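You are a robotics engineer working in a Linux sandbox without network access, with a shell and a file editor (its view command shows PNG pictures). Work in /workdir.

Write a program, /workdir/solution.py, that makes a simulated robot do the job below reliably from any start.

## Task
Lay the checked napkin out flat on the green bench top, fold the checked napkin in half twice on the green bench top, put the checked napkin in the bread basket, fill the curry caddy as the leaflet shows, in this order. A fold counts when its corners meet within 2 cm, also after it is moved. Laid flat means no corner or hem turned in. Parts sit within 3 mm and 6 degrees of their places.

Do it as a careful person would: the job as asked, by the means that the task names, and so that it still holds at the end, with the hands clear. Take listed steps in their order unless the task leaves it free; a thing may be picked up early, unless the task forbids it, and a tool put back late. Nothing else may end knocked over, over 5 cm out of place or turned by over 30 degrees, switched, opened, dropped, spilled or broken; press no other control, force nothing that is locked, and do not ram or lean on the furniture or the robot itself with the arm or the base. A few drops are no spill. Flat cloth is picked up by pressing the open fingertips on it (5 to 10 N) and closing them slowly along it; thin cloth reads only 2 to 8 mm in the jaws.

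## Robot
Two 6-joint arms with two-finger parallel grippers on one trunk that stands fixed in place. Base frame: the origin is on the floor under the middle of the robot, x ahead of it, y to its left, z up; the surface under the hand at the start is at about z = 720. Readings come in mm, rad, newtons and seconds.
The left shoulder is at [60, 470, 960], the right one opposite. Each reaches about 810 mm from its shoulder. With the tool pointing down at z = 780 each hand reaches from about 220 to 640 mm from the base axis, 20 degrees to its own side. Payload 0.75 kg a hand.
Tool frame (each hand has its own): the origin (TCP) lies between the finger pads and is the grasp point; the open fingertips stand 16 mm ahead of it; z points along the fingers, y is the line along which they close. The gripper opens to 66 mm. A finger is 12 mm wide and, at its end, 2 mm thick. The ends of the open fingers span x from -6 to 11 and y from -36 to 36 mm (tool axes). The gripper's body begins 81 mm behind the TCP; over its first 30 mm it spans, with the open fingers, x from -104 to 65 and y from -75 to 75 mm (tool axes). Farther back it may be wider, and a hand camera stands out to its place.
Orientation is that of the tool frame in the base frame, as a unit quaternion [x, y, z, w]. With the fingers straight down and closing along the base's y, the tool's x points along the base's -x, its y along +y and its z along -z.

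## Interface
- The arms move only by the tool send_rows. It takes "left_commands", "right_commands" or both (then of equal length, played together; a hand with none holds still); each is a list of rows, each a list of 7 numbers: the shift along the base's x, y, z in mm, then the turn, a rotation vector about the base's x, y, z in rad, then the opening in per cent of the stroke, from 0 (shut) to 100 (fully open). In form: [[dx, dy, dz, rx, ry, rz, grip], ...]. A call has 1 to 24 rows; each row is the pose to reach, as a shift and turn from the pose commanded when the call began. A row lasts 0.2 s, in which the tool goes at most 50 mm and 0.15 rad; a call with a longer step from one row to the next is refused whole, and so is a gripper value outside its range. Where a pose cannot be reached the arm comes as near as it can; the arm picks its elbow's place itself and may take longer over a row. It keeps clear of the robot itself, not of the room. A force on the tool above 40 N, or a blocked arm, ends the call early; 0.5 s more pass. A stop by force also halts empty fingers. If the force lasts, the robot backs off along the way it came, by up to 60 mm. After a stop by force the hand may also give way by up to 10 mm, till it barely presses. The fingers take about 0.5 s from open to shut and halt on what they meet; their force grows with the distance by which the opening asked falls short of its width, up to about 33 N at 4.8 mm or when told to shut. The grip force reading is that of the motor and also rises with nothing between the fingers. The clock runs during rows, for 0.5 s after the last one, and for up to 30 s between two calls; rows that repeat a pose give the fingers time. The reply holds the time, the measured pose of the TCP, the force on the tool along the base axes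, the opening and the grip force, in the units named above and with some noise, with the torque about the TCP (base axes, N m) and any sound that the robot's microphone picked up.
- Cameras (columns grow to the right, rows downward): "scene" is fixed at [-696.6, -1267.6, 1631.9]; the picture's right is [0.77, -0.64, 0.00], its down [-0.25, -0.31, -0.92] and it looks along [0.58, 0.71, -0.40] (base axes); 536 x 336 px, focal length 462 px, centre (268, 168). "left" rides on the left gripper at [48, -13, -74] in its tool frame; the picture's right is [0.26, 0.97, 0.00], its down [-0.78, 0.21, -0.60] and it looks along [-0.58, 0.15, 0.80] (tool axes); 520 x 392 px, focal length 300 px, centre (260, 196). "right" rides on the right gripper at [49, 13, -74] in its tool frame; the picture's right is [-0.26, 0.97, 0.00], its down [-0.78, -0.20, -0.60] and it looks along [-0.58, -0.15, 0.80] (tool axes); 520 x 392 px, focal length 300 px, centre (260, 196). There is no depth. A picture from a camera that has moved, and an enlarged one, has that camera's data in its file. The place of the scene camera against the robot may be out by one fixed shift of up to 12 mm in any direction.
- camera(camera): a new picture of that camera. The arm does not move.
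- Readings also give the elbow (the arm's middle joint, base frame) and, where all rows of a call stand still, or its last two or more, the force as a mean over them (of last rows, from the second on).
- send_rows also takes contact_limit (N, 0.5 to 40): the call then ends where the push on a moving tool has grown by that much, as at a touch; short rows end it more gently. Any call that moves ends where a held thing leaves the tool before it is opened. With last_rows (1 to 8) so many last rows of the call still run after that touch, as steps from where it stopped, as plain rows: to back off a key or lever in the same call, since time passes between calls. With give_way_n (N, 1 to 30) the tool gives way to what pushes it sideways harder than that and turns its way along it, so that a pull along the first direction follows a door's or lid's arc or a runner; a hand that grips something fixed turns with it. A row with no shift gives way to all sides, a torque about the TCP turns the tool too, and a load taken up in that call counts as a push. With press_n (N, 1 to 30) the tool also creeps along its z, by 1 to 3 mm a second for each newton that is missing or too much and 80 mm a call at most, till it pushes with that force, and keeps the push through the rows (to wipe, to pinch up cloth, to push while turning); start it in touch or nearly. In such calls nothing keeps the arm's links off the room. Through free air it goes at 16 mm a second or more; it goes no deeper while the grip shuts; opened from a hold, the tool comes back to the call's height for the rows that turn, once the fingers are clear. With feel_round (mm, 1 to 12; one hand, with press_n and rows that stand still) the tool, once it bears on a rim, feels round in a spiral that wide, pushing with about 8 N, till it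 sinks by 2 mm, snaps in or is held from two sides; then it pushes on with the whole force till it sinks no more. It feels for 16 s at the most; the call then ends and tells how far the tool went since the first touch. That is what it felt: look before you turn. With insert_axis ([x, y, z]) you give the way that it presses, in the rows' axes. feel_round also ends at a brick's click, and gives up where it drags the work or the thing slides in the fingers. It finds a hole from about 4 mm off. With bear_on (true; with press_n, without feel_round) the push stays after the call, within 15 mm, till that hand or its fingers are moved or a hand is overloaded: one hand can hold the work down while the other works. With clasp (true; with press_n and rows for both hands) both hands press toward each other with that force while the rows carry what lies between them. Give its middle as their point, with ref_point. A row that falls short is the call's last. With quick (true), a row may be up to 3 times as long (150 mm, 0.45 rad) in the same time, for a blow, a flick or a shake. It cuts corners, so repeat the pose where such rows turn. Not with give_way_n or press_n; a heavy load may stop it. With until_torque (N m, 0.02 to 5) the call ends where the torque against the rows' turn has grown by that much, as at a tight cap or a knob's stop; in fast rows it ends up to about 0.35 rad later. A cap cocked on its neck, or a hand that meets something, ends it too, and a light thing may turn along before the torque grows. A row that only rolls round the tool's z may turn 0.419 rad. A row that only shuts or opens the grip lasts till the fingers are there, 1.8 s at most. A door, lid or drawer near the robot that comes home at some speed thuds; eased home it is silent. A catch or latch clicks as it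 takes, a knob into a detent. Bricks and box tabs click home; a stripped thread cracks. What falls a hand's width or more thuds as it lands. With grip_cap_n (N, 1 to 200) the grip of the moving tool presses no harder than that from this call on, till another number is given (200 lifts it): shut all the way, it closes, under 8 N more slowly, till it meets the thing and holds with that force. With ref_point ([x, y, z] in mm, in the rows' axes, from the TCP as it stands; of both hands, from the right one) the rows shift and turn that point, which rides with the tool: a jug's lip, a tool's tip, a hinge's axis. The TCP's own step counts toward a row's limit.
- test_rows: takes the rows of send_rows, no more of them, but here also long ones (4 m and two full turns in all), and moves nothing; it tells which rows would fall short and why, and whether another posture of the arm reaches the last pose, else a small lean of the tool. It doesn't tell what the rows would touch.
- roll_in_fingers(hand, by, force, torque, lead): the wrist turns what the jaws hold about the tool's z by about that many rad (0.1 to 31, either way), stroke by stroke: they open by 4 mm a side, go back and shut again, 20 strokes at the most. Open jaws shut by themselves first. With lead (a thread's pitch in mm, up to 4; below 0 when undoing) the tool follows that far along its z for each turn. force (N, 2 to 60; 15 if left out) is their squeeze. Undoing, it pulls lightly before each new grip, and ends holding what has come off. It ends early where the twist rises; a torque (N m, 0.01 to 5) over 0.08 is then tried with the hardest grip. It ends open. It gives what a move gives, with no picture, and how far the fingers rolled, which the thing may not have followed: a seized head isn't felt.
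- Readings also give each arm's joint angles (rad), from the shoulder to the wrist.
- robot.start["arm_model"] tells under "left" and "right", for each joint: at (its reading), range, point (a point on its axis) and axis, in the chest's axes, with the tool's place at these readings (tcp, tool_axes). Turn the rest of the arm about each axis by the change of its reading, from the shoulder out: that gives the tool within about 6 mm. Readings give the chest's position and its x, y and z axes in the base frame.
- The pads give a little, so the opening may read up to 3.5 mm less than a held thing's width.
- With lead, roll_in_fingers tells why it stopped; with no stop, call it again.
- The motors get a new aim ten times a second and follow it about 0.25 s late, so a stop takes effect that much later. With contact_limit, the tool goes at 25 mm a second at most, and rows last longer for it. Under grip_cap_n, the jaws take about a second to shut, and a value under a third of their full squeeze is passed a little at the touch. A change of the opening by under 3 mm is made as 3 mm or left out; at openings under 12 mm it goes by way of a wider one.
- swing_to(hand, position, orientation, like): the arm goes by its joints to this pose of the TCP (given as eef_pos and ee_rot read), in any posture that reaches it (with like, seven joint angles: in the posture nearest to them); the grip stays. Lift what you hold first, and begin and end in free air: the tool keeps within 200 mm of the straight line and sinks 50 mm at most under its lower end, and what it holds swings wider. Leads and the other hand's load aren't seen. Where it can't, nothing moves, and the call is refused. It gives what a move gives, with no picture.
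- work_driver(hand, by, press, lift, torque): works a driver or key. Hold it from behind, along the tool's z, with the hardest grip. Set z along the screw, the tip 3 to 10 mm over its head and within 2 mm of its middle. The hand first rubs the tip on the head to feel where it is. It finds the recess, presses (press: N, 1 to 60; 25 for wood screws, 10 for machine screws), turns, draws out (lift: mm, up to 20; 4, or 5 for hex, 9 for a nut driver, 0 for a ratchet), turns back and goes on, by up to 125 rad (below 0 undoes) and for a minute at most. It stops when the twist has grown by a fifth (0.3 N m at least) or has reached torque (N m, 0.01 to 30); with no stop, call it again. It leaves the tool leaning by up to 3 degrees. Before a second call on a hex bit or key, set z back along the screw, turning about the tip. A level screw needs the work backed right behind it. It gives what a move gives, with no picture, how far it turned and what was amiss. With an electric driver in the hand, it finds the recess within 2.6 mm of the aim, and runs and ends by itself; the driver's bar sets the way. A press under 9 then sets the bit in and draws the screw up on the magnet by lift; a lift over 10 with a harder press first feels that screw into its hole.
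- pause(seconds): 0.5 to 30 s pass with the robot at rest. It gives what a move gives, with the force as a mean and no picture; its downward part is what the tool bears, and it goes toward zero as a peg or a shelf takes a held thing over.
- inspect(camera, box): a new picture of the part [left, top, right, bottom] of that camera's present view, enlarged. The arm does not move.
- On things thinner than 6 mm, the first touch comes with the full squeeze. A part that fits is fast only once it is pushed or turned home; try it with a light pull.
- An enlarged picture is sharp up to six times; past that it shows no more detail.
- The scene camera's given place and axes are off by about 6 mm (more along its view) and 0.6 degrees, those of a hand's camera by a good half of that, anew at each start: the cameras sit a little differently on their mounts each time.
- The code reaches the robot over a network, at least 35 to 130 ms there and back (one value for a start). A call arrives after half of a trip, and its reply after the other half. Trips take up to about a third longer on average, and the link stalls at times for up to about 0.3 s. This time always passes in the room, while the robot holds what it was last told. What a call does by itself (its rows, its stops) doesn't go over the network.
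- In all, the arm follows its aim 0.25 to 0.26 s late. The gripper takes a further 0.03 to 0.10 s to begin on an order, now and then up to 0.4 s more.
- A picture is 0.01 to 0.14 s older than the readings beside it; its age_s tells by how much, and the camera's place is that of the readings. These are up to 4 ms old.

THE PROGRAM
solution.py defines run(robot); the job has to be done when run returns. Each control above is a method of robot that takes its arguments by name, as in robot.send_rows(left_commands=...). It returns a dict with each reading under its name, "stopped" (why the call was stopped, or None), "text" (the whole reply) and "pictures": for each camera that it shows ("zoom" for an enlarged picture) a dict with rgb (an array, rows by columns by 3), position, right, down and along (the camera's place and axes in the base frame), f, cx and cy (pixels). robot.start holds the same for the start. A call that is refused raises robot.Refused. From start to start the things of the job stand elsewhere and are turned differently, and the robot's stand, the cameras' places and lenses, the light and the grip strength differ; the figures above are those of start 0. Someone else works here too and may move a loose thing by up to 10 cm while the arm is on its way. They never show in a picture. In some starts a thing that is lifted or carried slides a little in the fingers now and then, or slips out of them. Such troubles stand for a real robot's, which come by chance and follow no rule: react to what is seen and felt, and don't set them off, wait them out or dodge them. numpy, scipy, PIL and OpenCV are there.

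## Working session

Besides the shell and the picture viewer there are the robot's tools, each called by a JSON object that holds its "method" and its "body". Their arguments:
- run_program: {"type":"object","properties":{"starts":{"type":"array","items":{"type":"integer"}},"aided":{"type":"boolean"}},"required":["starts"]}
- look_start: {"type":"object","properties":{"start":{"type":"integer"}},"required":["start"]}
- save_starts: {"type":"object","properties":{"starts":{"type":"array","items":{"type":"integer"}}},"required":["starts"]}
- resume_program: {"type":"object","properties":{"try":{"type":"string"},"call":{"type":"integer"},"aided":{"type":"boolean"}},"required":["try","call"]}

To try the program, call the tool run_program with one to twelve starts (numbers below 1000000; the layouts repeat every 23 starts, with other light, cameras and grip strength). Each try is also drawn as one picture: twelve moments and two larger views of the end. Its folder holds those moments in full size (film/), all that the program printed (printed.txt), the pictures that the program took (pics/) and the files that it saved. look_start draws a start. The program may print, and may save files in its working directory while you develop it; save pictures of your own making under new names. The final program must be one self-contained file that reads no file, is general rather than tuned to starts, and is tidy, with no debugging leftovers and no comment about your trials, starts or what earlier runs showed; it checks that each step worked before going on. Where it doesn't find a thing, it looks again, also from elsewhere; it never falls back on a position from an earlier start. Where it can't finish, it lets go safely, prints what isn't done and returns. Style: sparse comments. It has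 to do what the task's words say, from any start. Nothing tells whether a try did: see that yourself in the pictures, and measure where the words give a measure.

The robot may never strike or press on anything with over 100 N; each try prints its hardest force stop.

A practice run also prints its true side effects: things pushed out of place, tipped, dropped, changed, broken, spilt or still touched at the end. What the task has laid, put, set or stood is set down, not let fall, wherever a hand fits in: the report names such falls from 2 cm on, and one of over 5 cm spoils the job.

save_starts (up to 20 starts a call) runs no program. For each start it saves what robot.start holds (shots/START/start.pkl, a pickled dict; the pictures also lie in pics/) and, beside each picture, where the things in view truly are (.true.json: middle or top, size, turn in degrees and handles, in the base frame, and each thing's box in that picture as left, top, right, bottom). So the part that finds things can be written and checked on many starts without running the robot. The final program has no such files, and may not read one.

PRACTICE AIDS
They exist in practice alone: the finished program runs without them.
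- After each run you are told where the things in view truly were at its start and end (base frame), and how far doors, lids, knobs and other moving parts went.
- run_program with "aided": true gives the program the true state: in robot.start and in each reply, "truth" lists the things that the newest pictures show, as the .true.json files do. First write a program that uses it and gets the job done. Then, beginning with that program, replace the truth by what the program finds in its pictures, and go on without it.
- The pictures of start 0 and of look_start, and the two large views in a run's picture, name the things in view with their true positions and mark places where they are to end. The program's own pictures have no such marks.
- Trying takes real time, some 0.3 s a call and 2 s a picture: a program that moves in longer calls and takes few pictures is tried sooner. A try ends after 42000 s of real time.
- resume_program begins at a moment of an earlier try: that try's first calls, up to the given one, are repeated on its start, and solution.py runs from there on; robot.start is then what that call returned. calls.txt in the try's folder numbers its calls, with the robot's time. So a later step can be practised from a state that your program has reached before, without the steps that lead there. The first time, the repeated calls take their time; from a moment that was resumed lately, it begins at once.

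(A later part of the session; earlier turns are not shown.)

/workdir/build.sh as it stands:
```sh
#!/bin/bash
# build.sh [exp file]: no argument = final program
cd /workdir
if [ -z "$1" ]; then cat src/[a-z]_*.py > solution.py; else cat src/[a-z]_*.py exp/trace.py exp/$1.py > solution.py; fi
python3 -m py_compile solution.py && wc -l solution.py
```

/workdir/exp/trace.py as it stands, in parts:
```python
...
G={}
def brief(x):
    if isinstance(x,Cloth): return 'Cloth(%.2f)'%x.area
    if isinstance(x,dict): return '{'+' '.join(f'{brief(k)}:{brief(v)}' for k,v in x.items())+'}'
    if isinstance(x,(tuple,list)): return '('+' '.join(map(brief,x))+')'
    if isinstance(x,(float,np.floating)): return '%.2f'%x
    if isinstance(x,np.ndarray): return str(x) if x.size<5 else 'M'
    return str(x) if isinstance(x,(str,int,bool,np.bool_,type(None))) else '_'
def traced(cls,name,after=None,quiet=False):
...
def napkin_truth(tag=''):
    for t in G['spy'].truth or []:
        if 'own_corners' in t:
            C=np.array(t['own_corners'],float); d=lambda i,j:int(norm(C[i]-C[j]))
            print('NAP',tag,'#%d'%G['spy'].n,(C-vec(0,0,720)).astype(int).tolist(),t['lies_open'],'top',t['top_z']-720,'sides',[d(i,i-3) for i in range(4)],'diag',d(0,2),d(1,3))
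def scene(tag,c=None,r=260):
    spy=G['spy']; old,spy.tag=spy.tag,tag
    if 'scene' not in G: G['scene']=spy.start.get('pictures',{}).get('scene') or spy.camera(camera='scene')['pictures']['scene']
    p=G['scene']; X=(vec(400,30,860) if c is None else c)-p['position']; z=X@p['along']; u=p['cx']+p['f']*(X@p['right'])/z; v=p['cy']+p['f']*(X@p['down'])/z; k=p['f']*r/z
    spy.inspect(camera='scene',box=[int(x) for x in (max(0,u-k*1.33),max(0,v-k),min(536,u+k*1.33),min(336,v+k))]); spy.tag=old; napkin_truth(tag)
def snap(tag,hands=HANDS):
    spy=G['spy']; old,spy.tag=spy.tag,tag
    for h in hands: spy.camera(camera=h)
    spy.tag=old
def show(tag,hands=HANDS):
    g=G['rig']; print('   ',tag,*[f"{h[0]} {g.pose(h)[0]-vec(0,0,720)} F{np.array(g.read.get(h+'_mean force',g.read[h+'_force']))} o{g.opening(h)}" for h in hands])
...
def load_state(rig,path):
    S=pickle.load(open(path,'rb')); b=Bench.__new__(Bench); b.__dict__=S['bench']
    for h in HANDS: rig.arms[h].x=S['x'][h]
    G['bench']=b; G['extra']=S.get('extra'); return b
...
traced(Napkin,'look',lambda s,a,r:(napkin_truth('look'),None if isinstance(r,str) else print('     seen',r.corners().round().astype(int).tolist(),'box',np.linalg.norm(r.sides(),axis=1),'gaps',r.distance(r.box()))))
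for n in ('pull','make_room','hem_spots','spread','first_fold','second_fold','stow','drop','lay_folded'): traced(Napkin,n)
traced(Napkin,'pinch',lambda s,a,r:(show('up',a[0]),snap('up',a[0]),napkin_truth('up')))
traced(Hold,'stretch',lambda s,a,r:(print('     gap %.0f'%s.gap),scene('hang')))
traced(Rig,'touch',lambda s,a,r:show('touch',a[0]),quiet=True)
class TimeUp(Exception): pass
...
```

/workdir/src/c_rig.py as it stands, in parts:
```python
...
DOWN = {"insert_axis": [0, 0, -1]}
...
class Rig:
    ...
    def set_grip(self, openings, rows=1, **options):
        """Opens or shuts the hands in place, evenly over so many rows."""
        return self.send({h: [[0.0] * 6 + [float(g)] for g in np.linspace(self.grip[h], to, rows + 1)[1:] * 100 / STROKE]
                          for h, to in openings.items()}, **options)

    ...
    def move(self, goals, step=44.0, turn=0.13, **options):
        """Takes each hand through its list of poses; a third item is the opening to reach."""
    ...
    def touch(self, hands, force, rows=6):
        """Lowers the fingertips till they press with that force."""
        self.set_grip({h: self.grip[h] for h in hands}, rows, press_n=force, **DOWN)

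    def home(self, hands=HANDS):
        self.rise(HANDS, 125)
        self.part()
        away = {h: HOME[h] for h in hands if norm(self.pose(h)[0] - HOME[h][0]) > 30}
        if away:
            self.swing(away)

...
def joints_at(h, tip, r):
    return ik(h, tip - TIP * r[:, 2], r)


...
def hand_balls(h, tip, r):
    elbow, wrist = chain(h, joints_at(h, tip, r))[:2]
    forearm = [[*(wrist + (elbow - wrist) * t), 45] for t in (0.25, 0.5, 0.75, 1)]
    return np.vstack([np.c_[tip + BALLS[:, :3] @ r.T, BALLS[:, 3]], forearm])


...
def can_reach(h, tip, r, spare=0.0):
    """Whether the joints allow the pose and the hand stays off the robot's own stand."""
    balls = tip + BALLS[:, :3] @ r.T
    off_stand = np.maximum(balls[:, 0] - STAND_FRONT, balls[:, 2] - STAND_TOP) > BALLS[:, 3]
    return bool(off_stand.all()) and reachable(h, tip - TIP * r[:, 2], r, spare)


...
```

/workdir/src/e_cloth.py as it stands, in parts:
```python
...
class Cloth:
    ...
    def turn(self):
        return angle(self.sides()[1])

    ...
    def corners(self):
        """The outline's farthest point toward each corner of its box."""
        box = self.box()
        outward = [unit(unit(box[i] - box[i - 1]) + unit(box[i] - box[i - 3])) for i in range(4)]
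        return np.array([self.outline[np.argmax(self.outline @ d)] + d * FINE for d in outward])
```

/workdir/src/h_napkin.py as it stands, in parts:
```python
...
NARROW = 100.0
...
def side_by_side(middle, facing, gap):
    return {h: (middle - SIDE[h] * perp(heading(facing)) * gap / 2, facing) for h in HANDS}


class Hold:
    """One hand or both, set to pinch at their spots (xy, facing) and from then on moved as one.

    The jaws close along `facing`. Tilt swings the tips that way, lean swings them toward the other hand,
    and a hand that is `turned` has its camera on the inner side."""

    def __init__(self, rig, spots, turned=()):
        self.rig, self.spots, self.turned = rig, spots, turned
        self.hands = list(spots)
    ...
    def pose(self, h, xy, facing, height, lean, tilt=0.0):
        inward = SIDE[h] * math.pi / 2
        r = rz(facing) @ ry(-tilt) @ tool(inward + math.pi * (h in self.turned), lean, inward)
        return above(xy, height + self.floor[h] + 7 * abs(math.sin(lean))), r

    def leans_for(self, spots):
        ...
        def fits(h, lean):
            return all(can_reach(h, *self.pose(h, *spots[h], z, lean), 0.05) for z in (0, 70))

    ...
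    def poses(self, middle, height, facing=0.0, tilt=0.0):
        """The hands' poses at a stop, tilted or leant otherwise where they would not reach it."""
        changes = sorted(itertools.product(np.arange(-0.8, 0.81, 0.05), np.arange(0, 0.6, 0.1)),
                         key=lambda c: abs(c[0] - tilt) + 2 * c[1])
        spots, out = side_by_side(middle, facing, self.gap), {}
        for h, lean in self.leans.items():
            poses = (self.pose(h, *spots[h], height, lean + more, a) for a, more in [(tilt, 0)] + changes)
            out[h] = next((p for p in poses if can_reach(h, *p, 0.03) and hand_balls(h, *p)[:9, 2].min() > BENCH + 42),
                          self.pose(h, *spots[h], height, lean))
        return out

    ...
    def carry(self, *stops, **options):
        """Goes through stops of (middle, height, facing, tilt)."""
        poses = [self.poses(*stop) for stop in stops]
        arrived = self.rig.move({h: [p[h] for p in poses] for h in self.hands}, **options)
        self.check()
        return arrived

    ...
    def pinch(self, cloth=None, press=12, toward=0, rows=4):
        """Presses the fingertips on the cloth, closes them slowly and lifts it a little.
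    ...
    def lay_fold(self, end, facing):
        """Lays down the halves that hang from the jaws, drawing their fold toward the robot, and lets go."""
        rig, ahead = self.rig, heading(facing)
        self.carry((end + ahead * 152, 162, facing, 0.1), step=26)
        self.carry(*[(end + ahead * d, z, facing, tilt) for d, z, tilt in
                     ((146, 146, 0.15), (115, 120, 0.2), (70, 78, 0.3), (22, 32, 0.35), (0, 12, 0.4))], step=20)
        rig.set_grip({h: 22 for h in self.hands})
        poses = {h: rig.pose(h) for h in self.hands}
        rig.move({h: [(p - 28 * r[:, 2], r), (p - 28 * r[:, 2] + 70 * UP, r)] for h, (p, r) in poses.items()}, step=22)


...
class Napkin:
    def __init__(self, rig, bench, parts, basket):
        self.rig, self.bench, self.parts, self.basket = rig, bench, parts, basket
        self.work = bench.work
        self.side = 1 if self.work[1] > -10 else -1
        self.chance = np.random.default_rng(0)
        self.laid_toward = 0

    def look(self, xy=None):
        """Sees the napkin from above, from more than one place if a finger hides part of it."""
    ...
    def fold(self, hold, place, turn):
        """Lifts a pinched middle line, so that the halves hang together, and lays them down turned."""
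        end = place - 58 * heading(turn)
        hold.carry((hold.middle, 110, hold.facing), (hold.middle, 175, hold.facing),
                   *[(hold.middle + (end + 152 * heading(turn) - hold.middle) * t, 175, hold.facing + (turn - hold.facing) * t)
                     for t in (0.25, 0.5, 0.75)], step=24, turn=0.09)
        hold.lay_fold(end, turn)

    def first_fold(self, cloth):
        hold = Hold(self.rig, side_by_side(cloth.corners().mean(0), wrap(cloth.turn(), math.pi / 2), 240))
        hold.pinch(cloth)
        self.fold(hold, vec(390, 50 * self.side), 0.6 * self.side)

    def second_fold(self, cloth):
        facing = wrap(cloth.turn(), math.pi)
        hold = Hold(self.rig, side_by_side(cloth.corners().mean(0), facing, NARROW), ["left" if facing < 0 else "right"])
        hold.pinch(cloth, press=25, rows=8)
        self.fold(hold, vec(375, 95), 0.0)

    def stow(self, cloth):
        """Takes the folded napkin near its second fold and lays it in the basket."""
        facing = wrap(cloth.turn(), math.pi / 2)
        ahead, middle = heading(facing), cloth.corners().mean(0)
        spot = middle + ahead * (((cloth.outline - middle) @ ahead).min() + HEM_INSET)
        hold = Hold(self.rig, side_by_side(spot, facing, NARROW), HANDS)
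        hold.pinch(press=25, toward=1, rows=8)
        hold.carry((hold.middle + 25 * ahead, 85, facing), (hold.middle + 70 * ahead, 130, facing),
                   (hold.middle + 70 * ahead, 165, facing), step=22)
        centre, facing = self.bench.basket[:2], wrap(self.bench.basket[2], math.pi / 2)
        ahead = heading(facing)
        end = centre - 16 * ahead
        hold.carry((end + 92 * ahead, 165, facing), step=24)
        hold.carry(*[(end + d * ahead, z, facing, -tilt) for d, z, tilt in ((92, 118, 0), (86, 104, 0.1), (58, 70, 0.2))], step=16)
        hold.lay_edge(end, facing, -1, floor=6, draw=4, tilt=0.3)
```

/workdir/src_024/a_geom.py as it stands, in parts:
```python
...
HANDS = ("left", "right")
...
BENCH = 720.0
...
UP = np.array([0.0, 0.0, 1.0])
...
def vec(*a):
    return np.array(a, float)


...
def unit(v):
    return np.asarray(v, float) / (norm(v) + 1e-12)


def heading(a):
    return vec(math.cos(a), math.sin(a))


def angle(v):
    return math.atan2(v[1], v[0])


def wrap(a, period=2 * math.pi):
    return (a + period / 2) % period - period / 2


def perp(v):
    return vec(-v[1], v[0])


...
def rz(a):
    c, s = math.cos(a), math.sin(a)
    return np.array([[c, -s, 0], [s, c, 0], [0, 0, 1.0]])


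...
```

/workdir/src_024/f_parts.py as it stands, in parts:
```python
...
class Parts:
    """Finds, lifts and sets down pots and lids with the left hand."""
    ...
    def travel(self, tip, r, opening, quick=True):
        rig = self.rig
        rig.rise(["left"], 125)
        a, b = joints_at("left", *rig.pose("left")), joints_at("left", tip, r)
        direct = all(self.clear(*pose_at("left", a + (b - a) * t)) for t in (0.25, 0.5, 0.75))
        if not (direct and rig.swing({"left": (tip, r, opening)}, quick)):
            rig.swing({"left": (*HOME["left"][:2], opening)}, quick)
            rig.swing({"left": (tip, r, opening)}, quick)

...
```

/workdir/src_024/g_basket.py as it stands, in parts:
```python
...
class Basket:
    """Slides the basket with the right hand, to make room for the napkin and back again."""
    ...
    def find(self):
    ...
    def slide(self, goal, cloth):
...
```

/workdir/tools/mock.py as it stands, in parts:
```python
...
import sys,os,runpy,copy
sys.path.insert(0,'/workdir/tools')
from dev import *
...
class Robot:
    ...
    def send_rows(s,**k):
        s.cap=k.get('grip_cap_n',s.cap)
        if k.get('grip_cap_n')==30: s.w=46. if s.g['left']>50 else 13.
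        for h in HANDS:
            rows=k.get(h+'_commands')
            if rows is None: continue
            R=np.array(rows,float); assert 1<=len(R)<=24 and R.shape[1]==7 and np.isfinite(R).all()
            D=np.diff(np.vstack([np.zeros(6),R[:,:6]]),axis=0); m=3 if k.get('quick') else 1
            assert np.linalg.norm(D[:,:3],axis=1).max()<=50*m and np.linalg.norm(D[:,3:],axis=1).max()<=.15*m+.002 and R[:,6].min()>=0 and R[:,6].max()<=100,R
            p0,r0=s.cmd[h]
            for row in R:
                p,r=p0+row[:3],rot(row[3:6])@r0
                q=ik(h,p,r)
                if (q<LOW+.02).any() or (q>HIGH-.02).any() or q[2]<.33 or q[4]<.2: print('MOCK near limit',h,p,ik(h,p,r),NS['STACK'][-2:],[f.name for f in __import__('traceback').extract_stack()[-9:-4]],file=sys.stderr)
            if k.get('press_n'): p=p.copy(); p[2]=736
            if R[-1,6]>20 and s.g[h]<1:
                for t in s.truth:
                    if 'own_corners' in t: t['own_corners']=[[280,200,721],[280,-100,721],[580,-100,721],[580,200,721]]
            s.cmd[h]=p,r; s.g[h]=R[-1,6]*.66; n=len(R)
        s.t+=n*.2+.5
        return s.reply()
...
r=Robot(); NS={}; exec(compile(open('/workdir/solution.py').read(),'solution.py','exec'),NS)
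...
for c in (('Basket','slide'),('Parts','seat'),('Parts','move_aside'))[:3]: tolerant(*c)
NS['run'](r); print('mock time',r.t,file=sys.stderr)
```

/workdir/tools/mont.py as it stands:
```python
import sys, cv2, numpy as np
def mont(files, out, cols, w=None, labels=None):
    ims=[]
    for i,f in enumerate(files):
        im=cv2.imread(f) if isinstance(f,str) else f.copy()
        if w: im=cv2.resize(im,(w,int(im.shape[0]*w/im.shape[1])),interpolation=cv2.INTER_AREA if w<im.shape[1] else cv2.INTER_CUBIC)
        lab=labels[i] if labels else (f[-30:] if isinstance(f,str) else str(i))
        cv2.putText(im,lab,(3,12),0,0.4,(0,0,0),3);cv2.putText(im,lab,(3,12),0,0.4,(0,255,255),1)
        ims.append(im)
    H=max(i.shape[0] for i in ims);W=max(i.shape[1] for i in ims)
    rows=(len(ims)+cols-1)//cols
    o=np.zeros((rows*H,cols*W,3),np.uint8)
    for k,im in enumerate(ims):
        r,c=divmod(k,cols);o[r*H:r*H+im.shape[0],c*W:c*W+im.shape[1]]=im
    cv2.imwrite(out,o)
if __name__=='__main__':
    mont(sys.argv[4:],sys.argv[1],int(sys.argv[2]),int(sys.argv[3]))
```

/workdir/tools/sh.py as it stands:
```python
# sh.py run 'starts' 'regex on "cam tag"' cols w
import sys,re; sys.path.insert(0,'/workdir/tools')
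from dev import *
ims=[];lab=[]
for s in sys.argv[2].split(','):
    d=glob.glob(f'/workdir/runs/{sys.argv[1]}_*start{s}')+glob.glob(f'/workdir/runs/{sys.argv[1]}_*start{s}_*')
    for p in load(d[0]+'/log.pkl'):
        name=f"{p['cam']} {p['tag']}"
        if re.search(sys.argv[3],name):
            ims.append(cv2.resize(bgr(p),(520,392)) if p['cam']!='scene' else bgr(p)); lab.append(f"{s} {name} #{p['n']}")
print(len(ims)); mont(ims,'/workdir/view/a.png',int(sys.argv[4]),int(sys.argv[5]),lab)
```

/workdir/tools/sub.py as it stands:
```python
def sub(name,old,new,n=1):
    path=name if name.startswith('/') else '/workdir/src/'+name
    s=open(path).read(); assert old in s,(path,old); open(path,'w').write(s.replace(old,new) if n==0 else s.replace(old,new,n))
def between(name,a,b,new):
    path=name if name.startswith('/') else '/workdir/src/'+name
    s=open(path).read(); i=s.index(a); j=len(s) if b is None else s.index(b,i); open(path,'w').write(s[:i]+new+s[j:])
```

```bash
cd /workdir && python3 - <<'E'
import sys; sys.path.insert(0,'/workdir/tools')
from sub import *
sub('h_napkin.py','        self.side = 1 if self.work[1] > -10 else -1\n','')
sub('h_napkin.py','vec(390, 50 * self.side), 0.6 * self.side','vec(395, 60), 0.6')
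sub('h_napkin.py','["left" if facing < 0 else "right"]','["left"]')
sub('h_napkin.py','vec(375, 95), 0.0','vec(375, 110), 0.0')
sub('h_napkin.py','NARROW), HANDS)','NARROW), ["left"])')
between('/workdir/exp/trace.py',"for n in ('pull','make_room'","traced(Rig,'touch'","""for n in ('pull','make_room','spread','first_fold','second_fold','stow','drop'): traced(Napkin,n)
traced(Hold,'pinch',lambda s,a,r:(print('     spots',brief(s.spots),'leans',brief(s.leans),'floor',brief(s.floor)),show('up',s.hands),snap('up',s.hands),napkin_truth('up')),quiet=True)
traced(Hold,'stretch',lambda s,a,r:(print('     gap %.0f'%s.gap),scene('hang')),quiet=True)
""")
E
cat >> exp/trace.py <<'E'
def true3():
    return np.array([t['own_corners'] for t in G['spy'].truth if 'own_corners' in t][0],float)
def true_open():
    return [t['lies_open'] for t in G['spy'].truth if 'own_corners' in t][0]
_lay=Hold.lay_fold
def lay(self,*a):
    scene('hang2'); _lay(self,*a)
Hold.lay_fold=lay
E
cat > exp/t7.py <<'E'
def body(rig):
    bench=load_state(rig,'/workdir/runs/019_start8/state.pkl')
    parts=Parts(rig,bench); basket=Basket(rig,bench); nap=Napkin(rig,bench,parts,basket)
    C=np.array([[572,-135],[261,-122],[259,207],[577,185.]]); near=C[[2,1]]
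    cloth=nap.look()
    n=-perp(unit(near[0]-near[1])); m=(near[0]+near[1])/2+172*n
    hold=Hold(rig,side_by_side(m,angle(n),240)); hold.pinch(cloth); nap.fold(hold,vec(400,55),.6)
    cloth=nap.look(); print('BASE',G['spy'].n)
    for press,rows in ((25,8),(12,14),(6,8),(25,3)):
        C0=true3(); facing=wrap(cloth.turn(),math.pi); mid=cloth.corners().mean(0)
        hold=Hold(rig,side_by_side(mid,facing,NARROW),['left'])
        try: hold.pinch(cloth,press=press,rows=rows)
        except Slipped: print('SLIPPED')
        else:
            hold.carry((mid,80,facing),step=24); snap('high'); napkin_truth('high')
            moved=((C0-true3())[:,:2]@heading(facing))*np.sign((C0[:,:2]-mid)@heading(facing)); print('TEST',press,rows,moved)
            if moved.min()>.65*moved.max() or rows==3: break
        hold.carry((mid,4,facing),step=20); rig.touch(HANDS,12,5); rig.set_grip({h:60 for h in HANDS},5,press_n=12,**DOWN)
        cloth=nap.look()
    nap.fold(hold,vec(375,110),0.0)
    cloth=nap.look(); print('BASE2',G['spy'].n)
    if not cloth.area<.32: return
    start=basket.find(); basket.slide(vec(370,-115,start[2]-wrap(start[2],math.pi/2)),cloth); print('BASE3',G['spy'].n)
    nap.stow(cloth); rig.home(); basket.find(); napkin_truth('end')
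E
./build.sh t7 && FLAT=1 python3 tools/mock.py 8 2>&1 | tail; tail -30 /tmp/mock_start8/log.txt | cut -c1-200; cat src/f_parts.py
```

```text
1699 solution.py
EXCEPTION
mock time 27.099999999999994
NAP up #15 [[590, -128, 1], [269, -121, 1], [270, 207, 1], [584, 189, 1]] 0.28 top 64.0 sides [321, 328, 314, 317] diag 463 441
NAP hang2 #17 [[590, -128, 1], [269, -121, 1], [270, 207, 1], [584, 189, 1]] 0.28 top 64.0 sides [321, 328, 314, 317] diag 463 441
 look #21-26 t=27 () -> Cloth(0.29)
NAP look #26 [[280, 200, 1], [280, -100, 1], [580, -100, 1], [580, 200, 1]] 0.28 top 64.0 sides [300, 300, 300, 300] diag 424 424
     seen [[356, 80], [404, -38], [594, 134], [538, 200]] box [182.8 266.1] gaps [30.5 56.6 80.  19.2]
BASE 26
     spots {left:([445.  135.4] 0.59) right:([501.   52.6] 0.59)} leans None floor {left:0.00 right:0.00}
    up l [380.6  61.4 457.1] F[0 0 0] o66.0 r [ 339.9 -359.9  180. ] F[0 0 0] o66.0
NAP up #28 [[280, 200, 1], [280, -100, 1], [580, -100, 1], [580, 200, 1]] 0.28 top 64.0 sides [300, 300, 300, 300] diag 424 424
Traceback (most recent call last):
  File "solution.py", line 1649, in run
    try: body(rig)
         ~~~~^^^^^
  File "solution.py", line 1687, in body
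    try: hold.pinch(cloth,press=press,rows=rows)
         ~~~~~~~~~~^^^^^^^^^^^^^^^^^^^^^^^^^^^^^
  File "solution.py", line 1615, in w
    try: r=f(self,*a,**k); return r
           ~^^^^^^^^^^^^^
  File "solution.py", line 1336, in pinch
    self.approach(cloth)
    ~~~~~~~~~~~~~^^^^^^^
  File "solution.py", line 1321, in approach
    ready = {h: at(h, 110, 45) if can_reach(h, *at(h, 110, 45)[:2]) else at(h, 90) for h in spots}
                                                ~~^^^^^^^^^^^^
  File "solution.py", line 1319, in at
    return (*self.pose(h, xy + unit(xy - self.middle) * apart, facing, height, self.leans[h]), PINCH)
                                                                               ~~~~~~~~~~^^^
TypeError: 'NoneType' object is not subscriptable
END t=27 real 1


# ---------------------------------------------------------------- pots and lids

# how far the fingertips reach down past the measured circle
GRIP_DEPTH = {"pot": 23.0, "lid": -5.0}
GRIP_WIDTH = {"pot": (38.0, 53.0), "lid": (8.0, 19.0)}
# how deep each part goes into its seat
SEAT_DEPTH = {"pot": 12.0, "lid": 6.0}
KNOB_RADIUS, KNOB_HEIGHT = 8.0, 13.5
PART_LEANS = (0, 0.12, -0.12, 0.24, -0.24, 0.36, -0.36, 0.48)


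class Parts:
    """Finds, lifts and sets down pots and lids with the left hand."""

    def __init__(self, rig, bench):
        self.rig, self.bench = rig, bench

    def clear(self, tip, r):
        return can_reach("left", tip, r) and self.bench.headroom("left", tip, r) > 6

    def travel(self, tip, r, opening, quick=True):
        rig = self.rig
        rig.rise(["left"], 125)
        a, b = joints_at("left", *rig.pose("left")), joints_at("left", tip, r)
        direct = all(self.clear(*pose_at("left", a + (b - a) * t)) for t in (0.25, 0.5, 0.75))
        if not (direct and rig.swing({"left": (tip, r, opening)}, quick)):
            rig.swing({"left": (*HOME["left"][:2], opening)}, quick)
            rig.swing({"left": (tip, r, opening)}, quick)

    def attitude(self, xy, key, leans=PART_LEANS):
        """The turn of the hand with most room at xy, as (room, yaw, lean)."""
        bench, options = self.bench, []
        toward = bearing("left", xy)
        for lean in leans:
            for yaw in toward + np.arange(-2.4, 2.41, 0.2):
                r = tool(yaw, lean)
                if not (self.clear(above(xy, 12), r) and can_reach("left", above(xy, 125), r)):
                    continue
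                fingers = xy + np.outer([-48, -36, 36, 48], perp(heading(yaw)))
                room = min(bench.to_parts(fingers, key).min() - 8, bench.headroom("left", above(xy, 12), r) - 4, 18)
                if bench.to_caddy(xy) > 0:
                    room = min(room, bench.to_caddy(fingers).min() - 4)
                if bench.cloth:
                    room = min(room, np.maximum(bench.cloth.distance(fingers), -10).min() + 4)
                options.append((room - 12 * abs(lean) - 2.5 * abs(yaw - toward), yaw, lean))
            if options and max(options)[0] > 12:
                break
        return max(options, default=None)

    def in_caddy(self, key):
        return self.bench.to_caddy(self.bench.parts[key]) < 0

    def spot(self, key, near, view, on_pot=False):
        """The middle of a part's circle in space, with its distance taken from its size."""
        radius, height = ROUND[key[0]][0], near[2] - BENCH
        fit = fit_round(view, *key, near[:2], height, reach=10.0)
        if fit is not None and on_pot:
            fit = fit_edge(view, fit[0], radius, height, 6, 0.09)
        if fit is None or fit[2] < 0.4 or abs(fit[1] / radius - 1) > 0.14:
            return None
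        return view.p + (above(fit[0], height) - view.p) * radius / fit[1]

    def search(self, key):
        """Looks for a part from above, first where it was last seen."""
        bench = self.bench
        last = [bench.parts[key]] if key in bench.parts else []
        for xy in last + [vec(x, y) for y in (420, 230, 540, 30) for x in (340, 520)]:
            self.travel(*viewpoint("left", xy, 400))
            if key in bench.note(self.rig.look("left")):
                return
        raise Failed("the %s %s was not found" % key[::-1])

    def find_caddy(self):
        for shift in ((0, 0), (0, 90), (0, -90), (-90, 0)):
            self.travel(*viewpoint("left", self.bench.caddy()[:2] + shift, 430))
            if self.bench.note_caddy(self.rig.look("left")):
                return
        raise Failed("the caddy was not found")

    def holds(self, kind):
        return GRIP_WIDTH[kind][0] < self.rig.opening("left") < GRIP_WIDTH[kind][1]

    def pick(self, key, leans=PART_LEANS):
        """Takes a part up. Returns the hand's lean and where the part's circle lies from the fingertips."""
        rig, kind, lost = self.rig, key[0], key not in self.bench.parts
        for _ in range(7):
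            if lost:
                self.search(key)
            raised = self.in_caddy(key)
            at = above(self.bench.parts[key], SEATED[kind] + 3 if raised else ROUND[kind][1])
            best = self.attitude(at[:2], key, leans) or self.attitude(at[:2], key)
            if best is None:
                raise Failed("the %s %s is out of reach" % key[::-1])
            r = tool(*best[1:])
            self.travel(at - (135 + BENCH - at[2]) * r[:, 2], r, STROKE)
            at = self.spot(key, at, rig.look("left"), raised and kind == "lid")
            if at is not None:
                rig.go("left", (at - (30 if kind == "pot" else 42) * r[:, 2], r), step=35)
                at = self.spot(key, at, rig.look("left"), raised and kind == "lid")
            lost = at is None
            if lost:
                continue
            self.bench.parts[key] = at[:2]
            # the pads meet the part 8 mm behind the fingertips
            tip = at - (GRIP_DEPTH[kind] - 8) * UP + 8 * r[:, 2]
            rig.go("left", (tip - 26 * r[:, 2], r, STROKE if kind == "pot" else 36))
            if rig.settle("left", tip, r, 2.0):
                rig.set_grip({"left": 0}, grip_cap_n=30)
            tip, r = rig.pose("left")
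            if self.holds(kind):
                rig.go("left", (tip + 25 * UP, r), (above(tip, 125), r), step=30)
                if self.holds(kind):
                    return best[2], (at - tip) @ r * vec(1, 0, 1)
            rig.set_grip({"left": STROKE})
        raise Failed("the %s %s could not be lifted" % key[::-1])

    def set_down(self, key, tip, r, depth=0.0):
        """Lowers the held part to its place, feels for its seat if it stays on the rim, and lets go."""
        rig, kind = self.rig, key[0]
        rig.glide("left", tip + (depth + 4) * UP, r, (30, 15, 7, 2.5, 0) if depth else (25, 0))
        rig.touch(["left"], 3, 7 if depth else 4)
        if kind == "pot" and depth and rig.pose("left")[0][2] > tip[2] + 6:
            rig.set_grip({"left": 0}, 2, press_n=5, feel_round=4, **DOWN)
        rig.set_grip({"left": 62 if kind == "pot" else 34}, 2)
        tip, r = rig.pose("left")
        rig.go("left", (tip - 30 * r[:, 2], r), (tip - 70 * r[:, 2], r, STROKE), step=30)

    def parking(self, key, lean):
        """A free place for a part, out of the napkin's way, and the hand's turn there."""
        bench = self.bench
        places = MAP[::3, ::3].reshape(-1, 2)
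        places = places[(places[:, 1] > bench.work[1] + NAPKIN / 2 + 85) & (places[:, 0] > max(bench.front + 45, 265))]
        room = np.min([bench.to_parts(places, key) - 25, bench.to_caddy(places) - 20,
                       on_map(bench.to_wall, places) - 60, on_map(bench.to_leaflet, places) - 70], 0)
        if bench.cloth:
            room = np.minimum(room, bench.cloth.distance(places) - 30)
        for i in np.argsort(0.03 * np.linalg.norm(places - bench.parts[key], axis=1) - np.minimum(room, 35))[:120]:
            best = room[i] > 8 and self.attitude(places[i], key, (0,)) and self.attitude(places[i], key, (lean,))
            if best:
                return places[i], tool(*best[1:])
        raise Failed("there is no room to put the %s %s aside" % key[::-1])

    def park(self, key, lean, offset):
        xy, r = self.parking(key, lean)
        tip = above(xy, ROUND[key[0]][1]) - r @ offset
        self.travel(above(tip, 125), r, 0, quick=False)
        if not self.holds(key[0]):
            self.search(key)
            return False
        self.set_down(key, tip, r)
        self.bench.parts[key] = xy
        return True

    def move_aside(self, key):
        if not any(self.park(key, *self.pick(key)) for _ in range(4)):
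            raise Failed("the %s %s could not be put aside" % key[::-1])

    def sighting(self, target, yaw, lean):
        """A pose from which the target shows just beyond the held part."""
        shift, turn = self.rig.arms["left"].lens()
        for more, height in itertools.product((0, 0.1, 0.2, 0.3, -0.1), (135, 160)):
            r = tool(yaw, lean + more)
            ray, to_tip = r @ turn @ vec(0, -0.56, 1), TIP * r[:, 2] - r @ shift
            tip = target + to_tip - ray * (target[2] + to_tip[2] - BENCH - height) / ray[2]
            if self.clear(tip, r):
                return tip, r
        return None

    def aim(self, key, under, lean, offset):
        """Looks at the seat and at the part in the fingers. Returns the part's goal and the hand's turn and tip there."""
        rig = self.rig
        target = above(self.bench.parts[under], SEATED[under[0]])
        best = self.attitude(target[:2], key, (lean,))
        pose = best and self.sighting(target, *best[1:])
        if not pose:
            return None
        self.travel(*pose, 0, quick=False)
        view, (tip, r) = rig.look("left"), rig.pose("left")
        seen, target = self.spot(key, tip + r @ offset, view), self.spot(under, target, view)
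        if target is None:
            return None
        offset = offset if seen is None else (seen - tip) @ r
        goal, r = target + (SEATED[key[0]] - SEATED[under[0]]) * UP, tool(*best[1:])
        return goal, r, goal - r @ offset

    def sits(self, key, goal):
        view = self.rig.look("left")
        seen = self.spot(key, goal, view, key[0] == "lid")
        if seen is None:
            self.search(key)
            return False
        self.bench.parts[key] = seen[:2]
        if key[0] == "pot":
            return norm((seen - goal)[:2]) < 3.5 and seen[2] - goal[2] < 9
        knob = fit_edge(view, seen[:2], KNOB_RADIUS, seen[2] - BENCH + KNOB_HEIGHT, 4, 0.09)[0]
        return norm((seen - goal)[:2]) < 4 and seen[2] - goal[2] < 4 and norm(knob - seen[:2]) < 1.6

    def seat(self, key):
        """Puts a pot in its ring or a lid on its pot. One that does not sit is first stood on the bench again."""
        under = ("ring" if key[0] == "pot" else "pot", key[1])
        for _ in range(7):
            leans = [a for a in PART_LEANS if self.attitude(self.bench.parts[under], key, (a,))]
            held = self.pick(key, leans)
            plan = None if self.in_caddy(key) else self.aim(key, under, *held)
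            if not self.holds(key[0]):
                self.search(key)
            elif plan is None:
                self.park(key, *held)
                self.find_caddy()
            else:
                self.set_down(key, plan[2], plan[1], SEAT_DEPTH[key[0]])
                self.bench.parts[key] = plan[0][:2]
                if self.sits(key, plan[0]):
                    return
        raise Failed("the %s %s does not sit in its place" % key[::-1])

    def fill_caddy(self):
        for key in LOOSE:
            self.seat(key)
```

```bash
cd /workdir && python3 - <<'E'
import sys; sys.path.insert(0,'/workdir/tools')
from sub import *
sub('/workdir/tools/mock.py',"NS['run'](r)","""ST=dict(rect=(vec(425,35),0.02,(330,330)) if os.environ.get('FLAT') else None)
def setrect(c,t,size):
    ST['rect']=(c,t,size); a,b=heading(t)*size[0]/2,perp(heading(t))*size[1]/2
    for q in r.truth:
        if 'own_corners' in q: q['own_corners']=[[*p,721] for p in (c+a-b,c-a-b,c-a+b,c+a+b)]; q['lies_open']=size[0]*size[1]/330**2
class Fake:
    def __init__(s):
        g=np.dstack(np.meshgrid(np.arange(0,900.),np.arange(-600,700.))); c,t,size=ST['rect']; u=(g-c)@rz(t)[:2,:2]+np.array(size)/2
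        s.m=((u>0)&(u<size)).all(2); s.a=s.m*(.2+.45*(((u-5)%35.4)<17.7).sum(2)); s.free=np.ones(s.m.shape)
    def pixels(s,xy,h=0): return np.asarray(xy)-(0,-600)
    def onto(s,uv,h=0): return uv+(0,-600)
    def mask(s,k): return s.m
_ci=NS['Cloth'].__init__
NS['Cloth'].__init__=lambda s,views,*a,**k:_ci(s,[Fake()] if ST['rect'] else views,*a,**k)
_lf,_le=NS['Hold'].lay_fold,NS['Hold'].lay_edge
def lf(s,end,f,*a,**k): _lf(s,end,f,*a,**k); setrect(end+58*heading(f),f,(165,330 if s.gap>150 else 165))
def le(s,end,f,way,*a,**k):
    _le(s,end,f,way,*a,**k)
    if s.turned: setrect(end+16*heading(f),f,(165,165))
    else: setrect(end-way*88*heading(f),f,(330,330))
NS['Hold'].lay_fold,NS['Hold'].lay_edge=lf,le
_sl=NS['Basket'].slide
def sl(s,goal,*a,**k): _sl(s,goal,*a,**k); s.bench.basket=goal
NS['Basket'].slide=sl
NS['run'](r)""")
between('/workdir/tools/mock.py',"            if R[-1,6]>20 and s.g[h]<1:","            s.cmd[h]=p,r; s.g","")
E
FLAT=1 python3 tools/mock.py 8 2>&1 | tail; tail -32 /tmp/mock_start8/log.txt | cut -c1-200
```

```text
MOCK near limit left [301.1 182.  806. ] [ 0.8  0.2  2.5  2.7  0.2 -0.4] [] ['fold', 'lf', 'lay', 'lay_fold', 'move']
MOCK near limit left [303.6 179.4 825.5] [ 0.8  0.2  2.4  2.4  0.1 -0.2] [] ['fold', 'lf', 'lay', 'lay_fold', 'move']
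MOCK near limit left [303.1 180.  842.6] [0.8 0.1 2.4 1.9 0.1 0.3] [] ['fold', 'lf', 'lay', 'lay_fold', 'move']
MOCK near limit left [315.6 145.  867.9] [0.8 0.1 2.3 1.8 0.2 0.5] ['look'] ['run', 'body', 'w', 'look', 'swing']
mock time 176.49999999999991
NAP look #92 [[561, -34, 1], [425, -127, 1], [238, 144, 1], [374, 237, 1]] 0.5 top 64.0 sides [165, 330, 165, 330] diag 368 368
     seen [[238, 144], [426, -128], [562, -34], [374, 238]] box [167.  331.9] gaps [2.9 3.4 2.9 3.4]
  weave_shift #95-95 t=88 (_ [441.3  83.2] -0.97) -> [ 5.7 -1.6]
  weave_shift #96-96 t=88 (_ [358.7  26.8] -0.97) -> [-13.9  -0.9]
    touch l [442.7  74.6   6. ] F[0 0 0] o60.0 r [350.7  23.    1.5] F[0 0 0] o60.0
     spots {left:([441.3  83.2] -0.97) right:([358.7  26.8] -0.97)} leans {left:0.40 right:0.35} floor {left:2.23 right:-1.85}
    up l [442.2  74.8  61.1] F[0 0 0] o2.0 r [351.6  22.6  56.5] F[0 0 0] o2.0
NAP up #103 [[561, -34, 1], [425, -127, 1], [238, 144, 1], [374, 237, 1]] 0.5 top 64.0 sides [165, 330, 165, 330] diag 368 368
NAP high #106 [[561, -34, 1], [425, -127, 1], [238, 144, 1], [374, 237, 1]] 0.5 top 64.0 sides [165, 330, 165, 330] diag 368 368
TEST 25 3 [ 0.  0. -0. -0.]
NAP hang2 #108 [[561, -34, 1], [425, -127, 1], [238, 144, 1], [374, 237, 1]] 0.5 top 64.0 sides [165, 330, 165, 330] diag 368 368
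 look #112-115 t=108 () -> Cloth(0.25)
NAP look #115 [[457, 27, 1], [292, 27, 1], [292, 192, 1], [457, 192, 1]] 0.25 top 64.0 sides [165, 165, 165, 165] diag 233 233
     seen [[293, 29], [455, 27], [457, 191], [295, 193]] box [164. 166.] gaps [3. 3. 3. 3.]
BASE2 115
 find #115-117 t=109 () -> [ 388.6 -248.4    0. ]
  find #117-119 t=111 () -> [ 389.  -244.2    0. ]
  find #125-128 t=121 () -> [ 389.2 -244.5    0. ]
  find #134-137 t=131 () -> [ 389.1 -244.6    0. ]
  find #143-146 t=141 () -> [ 389.1 -244.4    0. ]
 slide #117-152 t=149 ([ 370. -115.    0.] Cloth(0.25)) -> EXC
MOCK ignores the basket could not be slid to its place
BASE3 152
    touch l [341.6 160.9   4.5] F[0 0 0] o60.0 r [338.2  61.6  -0.7] F[0 0 0] o60.0
     spots {left:([335. 160.] 0.00) right:([335.  60.] 0.00)} leans {left:0.35 right:0.40} floor {left:1.30 right:-4.71}
    up l [370.6 160.3  60.1] F[0 0 0] o2.0 r [368.9  61.9  53.9] F[0 0 0] o2.0
NAP up #160 [[457, 27, 1], [292, 27, 1], [292, 192, 1], [457, 192, 1]] 0.25 top 64.0 sides [165, 165, 165, 165] diag 233 233
    touch l [351.8 -70.3   6. ] F[0 0 0] o2.0 r [ 356.  -165.    -2.1] F[0 0 0] o2.0
 stow #152-166 t=170 (Cloth(0.25)) -> None
 find #169-171 t=176 () -> [ 388.5 -237.9    0. ]
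NAP end #171 [[452, -197, 1], [287, -197, 1], [287, -32, 1], [452, -32, 1]] 0.25 top 64.0 sides [165, 165, 165, 165] diag 233 233
END t=176 real 4
```

```bash
cd /workdir && python3 - <<'E'
import sys; sys.path.insert(0,'/workdir/tools')
from sub import *
sub('h_napkin.py','''        poses = {h: rig.pose(h) for h in self.hands}
        rig.move({h: [(p - 28 * r[:, 2], r), (p - 28 * r[:, 2] + 70 * UP, r)] for h, (p, r) in poses.items()}, step=22)
''','''        away = self.poses(end - ahead * 12, 38, facing, 0.3), self.poses(end, 105, facing)
        rig.move({h: [p[h] for p in away] for h in self.hands}, step=22)
''')
E
./build.sh t7; FLAT=1 python3 tools/mock.py 8 2>&1 | tail
```

```text
1699 solution.py
MOCK near limit left [310.5 164.9 760.8] [ 0.8  0.4  2.3  2.3  0.2 -0.1] [] ['fold', 'lf', 'lay', 'lay_fold', 'move']
mock time 176.99999999999991
```

```bash
cd /workdir && cat > /tmp/a.py <<'E'
import sys; sys.path.insert(0,'/workdir/tools')
from dev import *
h=Hold(None,side_by_side(vec(400,55),-.97,100),['left'])
for d,z,t in ((152,162,.1),(146, 146, 0.15), (115, 120, 0.2), (70, 78, 0.3), (22, 32, 0.35), (0, 12, 0.4),(-12,38,.3),(0,105,0)):
    P=h.poses(vec(317+d,110),z,0,t); print(d,z,t,[(joints_at(k,*p).round(2).tolist(),round(p[1][0,2],2)) for k,p in P.items()])
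E
python3 /tmp/a.py | sed 's/np.float64//g'
```

```text
152 162 0.1 [([0.53, 0.42, 1.58, 0.39, 0.88, 1.87], (0.09)), ([0.9, 0.96, 0.62, 0.03, 1.14, -0.72], (0.23))]
146 146 0.15 [([0.54, 0.41, 1.67, 0.39, 0.76, 1.84], (0.14)), ([0.9, 0.98, 0.62, 0.07, 1.14, -0.72], (0.19))]
115 120 0.2 [([0.6, 0.37, 1.85, 0.42, 0.57, 1.81], (0.18)), ([0.94, 0.89, 0.89, 0.06, 0.97, -0.69], (0.19))]
70 78 0.3 [([0.67, 0.37, 2.04, 0.54, 0.38, 1.73], (0.18)), ([1.04, 0.81, 1.21, -0.11, 0.67, -0.52], (0.28))]
22 32 0.35 [([0.91, 0.44, 2.35, -2.69, 0.33, -1.25], (0.48)), ([1.14, 0.82, 1.39, -0.32, 0.49, -0.24], (0.32))]
0 12 0.4 [([0.85, 0.48, 2.38, 2.96, 0.35, -0.64], (0.34)), ([1.2, 0.83, 1.45, -0.54, 0.43, 0.0], (0.37))]
-12 38 0.3 [([0.77, 0.39, 2.2, 0.84, 0.34, 1.56], (0.05)), ([1.19, 0.77, 1.44, -0.27, 0.5, -0.23], (0.28))]
0 105 0 [([0.72, 0.24, 2.11, 0.55, 0.59, 1.86], (0.0)), ([1.06, 0.73, 1.22, 0.22, 0.89, -0.63], (0.0))]
```

```bash
cd /workdir && python3 - <<'E'
import sys; sys.path.insert(0,'/workdir/tools')
from sub import *
sub('h_napkin.py','''class Hold:''','''def handy(h, tip, r, spare=0.0):
    """Whether a pose is in reach without turning the wrist over, with the hand's body off the bench."""
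    return (can_reach(h, tip, r, spare) and abs(joints_at(h, tip, r)[3]) < 1.6
            and hand_balls(h, tip, r)[:9, 2].min() > BENCH + 42)


class Hold:''')
sub('h_napkin.py','return all(can_reach(h, *self.pose(h, *spots[h], z, lean), 0.05) for z in (0, 70))','return all(handy(h, *self.pose(h, *spots[h], z, lean), 0.05) for z in (0, 70))')
sub('h_napkin.py','''            out[h] = next((p for p in poses if can_reach(h, *p, 0.03) and hand_balls(h, *p)[:9, 2].min() > BENCH + 42),
                          self.pose(h, *spots[h], height, lean))''','''            out[h] = next((p for p in poses if handy(h, *p, 0.03)), self.pose(h, *spots[h], height, lean))''')
sub('h_napkin.py','vec(375, 110), 0.0','vec(385, 110), 0.0')
sub('/workdir/exp/t7.py','vec(375,110)','vec(385,110)')
E
./build.sh t7; FLAT=1 python3 tools/mock.py 8 2>&1 | tail; python3 /tmp/a.py | sed 's/np.float64//g'
```

```text
1704 solution.py
mock time 176.5999999999999
152 162 0.1 [([0.53, 0.42, 1.58, 0.39, 0.88, 1.87], (0.09)), ([0.9, 0.96, 0.62, 0.03, 1.14, -0.72], (0.23))]
146 146 0.15 [([0.54, 0.41, 1.67, 0.39, 0.76, 1.84], (0.14)), ([0.9, 0.98, 0.62, 0.07, 1.14, -0.72], (0.19))]
115 120 0.2 [([0.6, 0.37, 1.85, 0.42, 0.57, 1.81], (0.18)), ([0.94, 0.89, 0.89, 0.06, 0.97, -0.69], (0.19))]
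70 78 0.3 [([0.67, 0.37, 2.04, 0.54, 0.38, 1.73], (0.18)), ([1.04, 0.81, 1.21, -0.11, 0.67, -0.52], (0.28))]
22 32 0.35 [([0.7, 0.45, 2.1, 0.78, 0.39, 1.56], (0.05)), ([1.14, 0.82, 1.39, -0.32, 0.49, -0.24], (0.32))]
0 12 0.4 [([0.72, 0.5, 2.13, 0.91, 0.38, 1.46], (0.0)), ([1.2, 0.83, 1.45, -0.54, 0.43, 0.0], (0.37))]
-12 38 0.3 [([0.77, 0.39, 2.2, 0.84, 0.34, 1.56], (0.05)), ([1.19, 0.77, 1.44, -0.27, 0.5, -0.23], (0.28))]
0 105 0 [([0.72, 0.24, 2.11, 0.55, 0.59, 1.86], (0.0)), ([1.06, 0.73, 1.22, 0.22, 0.89, -0.63], (0.0))]
```

{"method": "resume_program", "body": {"try": "014_start8", "call": 37, "aided": true}}

```text
start 8: the program ran to its end; ended at 90 s after 18 calls; force stops 0; side effects: roti napkin is still touched; picture: runs/025_start8/film.png
truly, at the start (base frame, mm): checked napkin middle [462.0, 57.0, 739.0], its own corners [[354.0, 78.0, 721.0], [396.0, -33.0, 725.0], [544.0, -14.0, 721.0], [531.0, 199.0, 721.0]], 28% lying open; green bench top top [590.0, 63.0, 720.0], turned -90.0 degrees; roti basket top [385.0, -232.0, 724.0], turned -89.0 degrees; curry caddy middle [571.0, 323.0, 732.0], turned 23.0 degrees; yellow dhal pot middle [394.0, 492.0, 741.0], turned 61.0 degrees; red curry pot middle [409.0, 266.0, 741.0], turned -93.0 degrees; red pot lid middle [306.0, 451.0, 732.0], turned 118.0 degrees; green chutney pot middle [590.0, 476.0, 741.0], turned -163.0 degrees; green pot lid middle [320.0, 309.0, 732.0], turned 76.0 degrees; bread basket middle [385.0, -232.0, 737.0], turned -89.0 degrees
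truly, at the end (base frame, mm): checked napkin middle [431.0, 20.0, 727.0], its own corners [[529.0, -164.0, 724.0], [285.0, -127.0, 721.0], [288.0, 200.0, 724.0], [602.0, 151.0, 740.0]], 87% lying open; green bench top top [590.0, 63.0, 720.0], turned -90.0 degrees; roti basket top [385.0, -242.0, 724.0], turned -92.0 degrees; curry caddy middle [571.0, 323.0, 732.0], turned 23.0 degrees; yellow dhal pot middle [394.0, 492.0, 741.0], turned 61.0 degrees; yellow pot lid middle [327.0, 208.0, 732.0], turned -109.0 degrees; red curry pot middle [409.0, 266.0, 741.0], turned -93.0 degrees; red pot lid middle [306.0, 451.0, 732.0], turned 118.0 degrees; green chutney pot middle [590.0, 476.0, 741.0], turned -163.0 degrees; green pot lid middle [320.0, 309.0, 732.0], turned 76.0 degrees; bread basket middle [385.0, -242.0, 737.0], turned -92.0 degrees; leaflet middle [811.0, 355.0, 853.0], turned -88.0 degrees
EXCEPTION
```

```bash
cd /workdir; cut -c1-230 runs/025_start8/log.txt; python3 tools/sh.py 025 '8' 'pinch|up' 4 480
```

```text
 look #0-6 t=66 () -> Cloth(0.97)
NAP look #6 [[572, -135, 6], [261, -122, 1], [259, 207, 1], [577, 185, 19]] 0.95 top 19.0 sides [311, 329, 319, 320] diag 463 440
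     seen [[265, -119], [577, -135], [591, 187], [265, 207]] box [337.3 338.9] gaps [24.5 12.6 10.7  6.4]
  weave_shift #10-10 t=72 (_ [431.3 163.5] 0.01) -> [-0.9 -0.5]
  weave_shift #11-11 t=72 (_ [432.7 -76.5] 0.01) -> [-1.2 -5.5]
    touch l [436.1 159.8   3.9] F[-2.3  2.5 12.6] o60.3 r [434.6 -78.3   0.5] F[-4.1 -3.7 10.2] o59.9
   ! call 16 t=89.7 pinch ['stopped in row 3 (left hand): the held thing left the tool; the commanded pose is now the measured one']
     spots {left:([431.3 163.5] 0.01) right:([432.7 -76.5] 0.01)} leans {left:-0.00 right:-0.00} floor {left:2.18 right:-0.29}
    up l [428.4 161.9  36.7] F[ 0.6 -1.4 -0.4] o0.0 r [428.9 -85.5  27.4] F[-2.8 -1.4  0.7] o1.7
NAP up #18 [[529, -164, 4], [285, -127, 1], [288, 200, 4], [602, 151, 20]] 0.87 top 50.0 sides [246, 327, 318, 323] diag 436 422
Traceback (most recent call last):
  File "solution.py", line 1654, in run
    try: body(rig)
         ~~~~^^^^^
  File "solution.py", line 1687, in body
    hold=Hold(rig,side_by_side(m,angle(n),240)); hold.pinch(cloth); nap.fold(hold,vec(400,55),.6)
                                                 ~~~~~~~~~~^^^^^^^
  File "solution.py", line 1620, in w
    try: r=f(self,*a,**k); return r
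           ~^^^^^^^^^^^^^
  File "solution.py", line 1351, in pinch
    self.check()
    ~~~~~~~~~~^^
  File "solution.py", line 1297, in check
    raise Slipped
<run_path>.Slipped
END t=90 real 304
4
```

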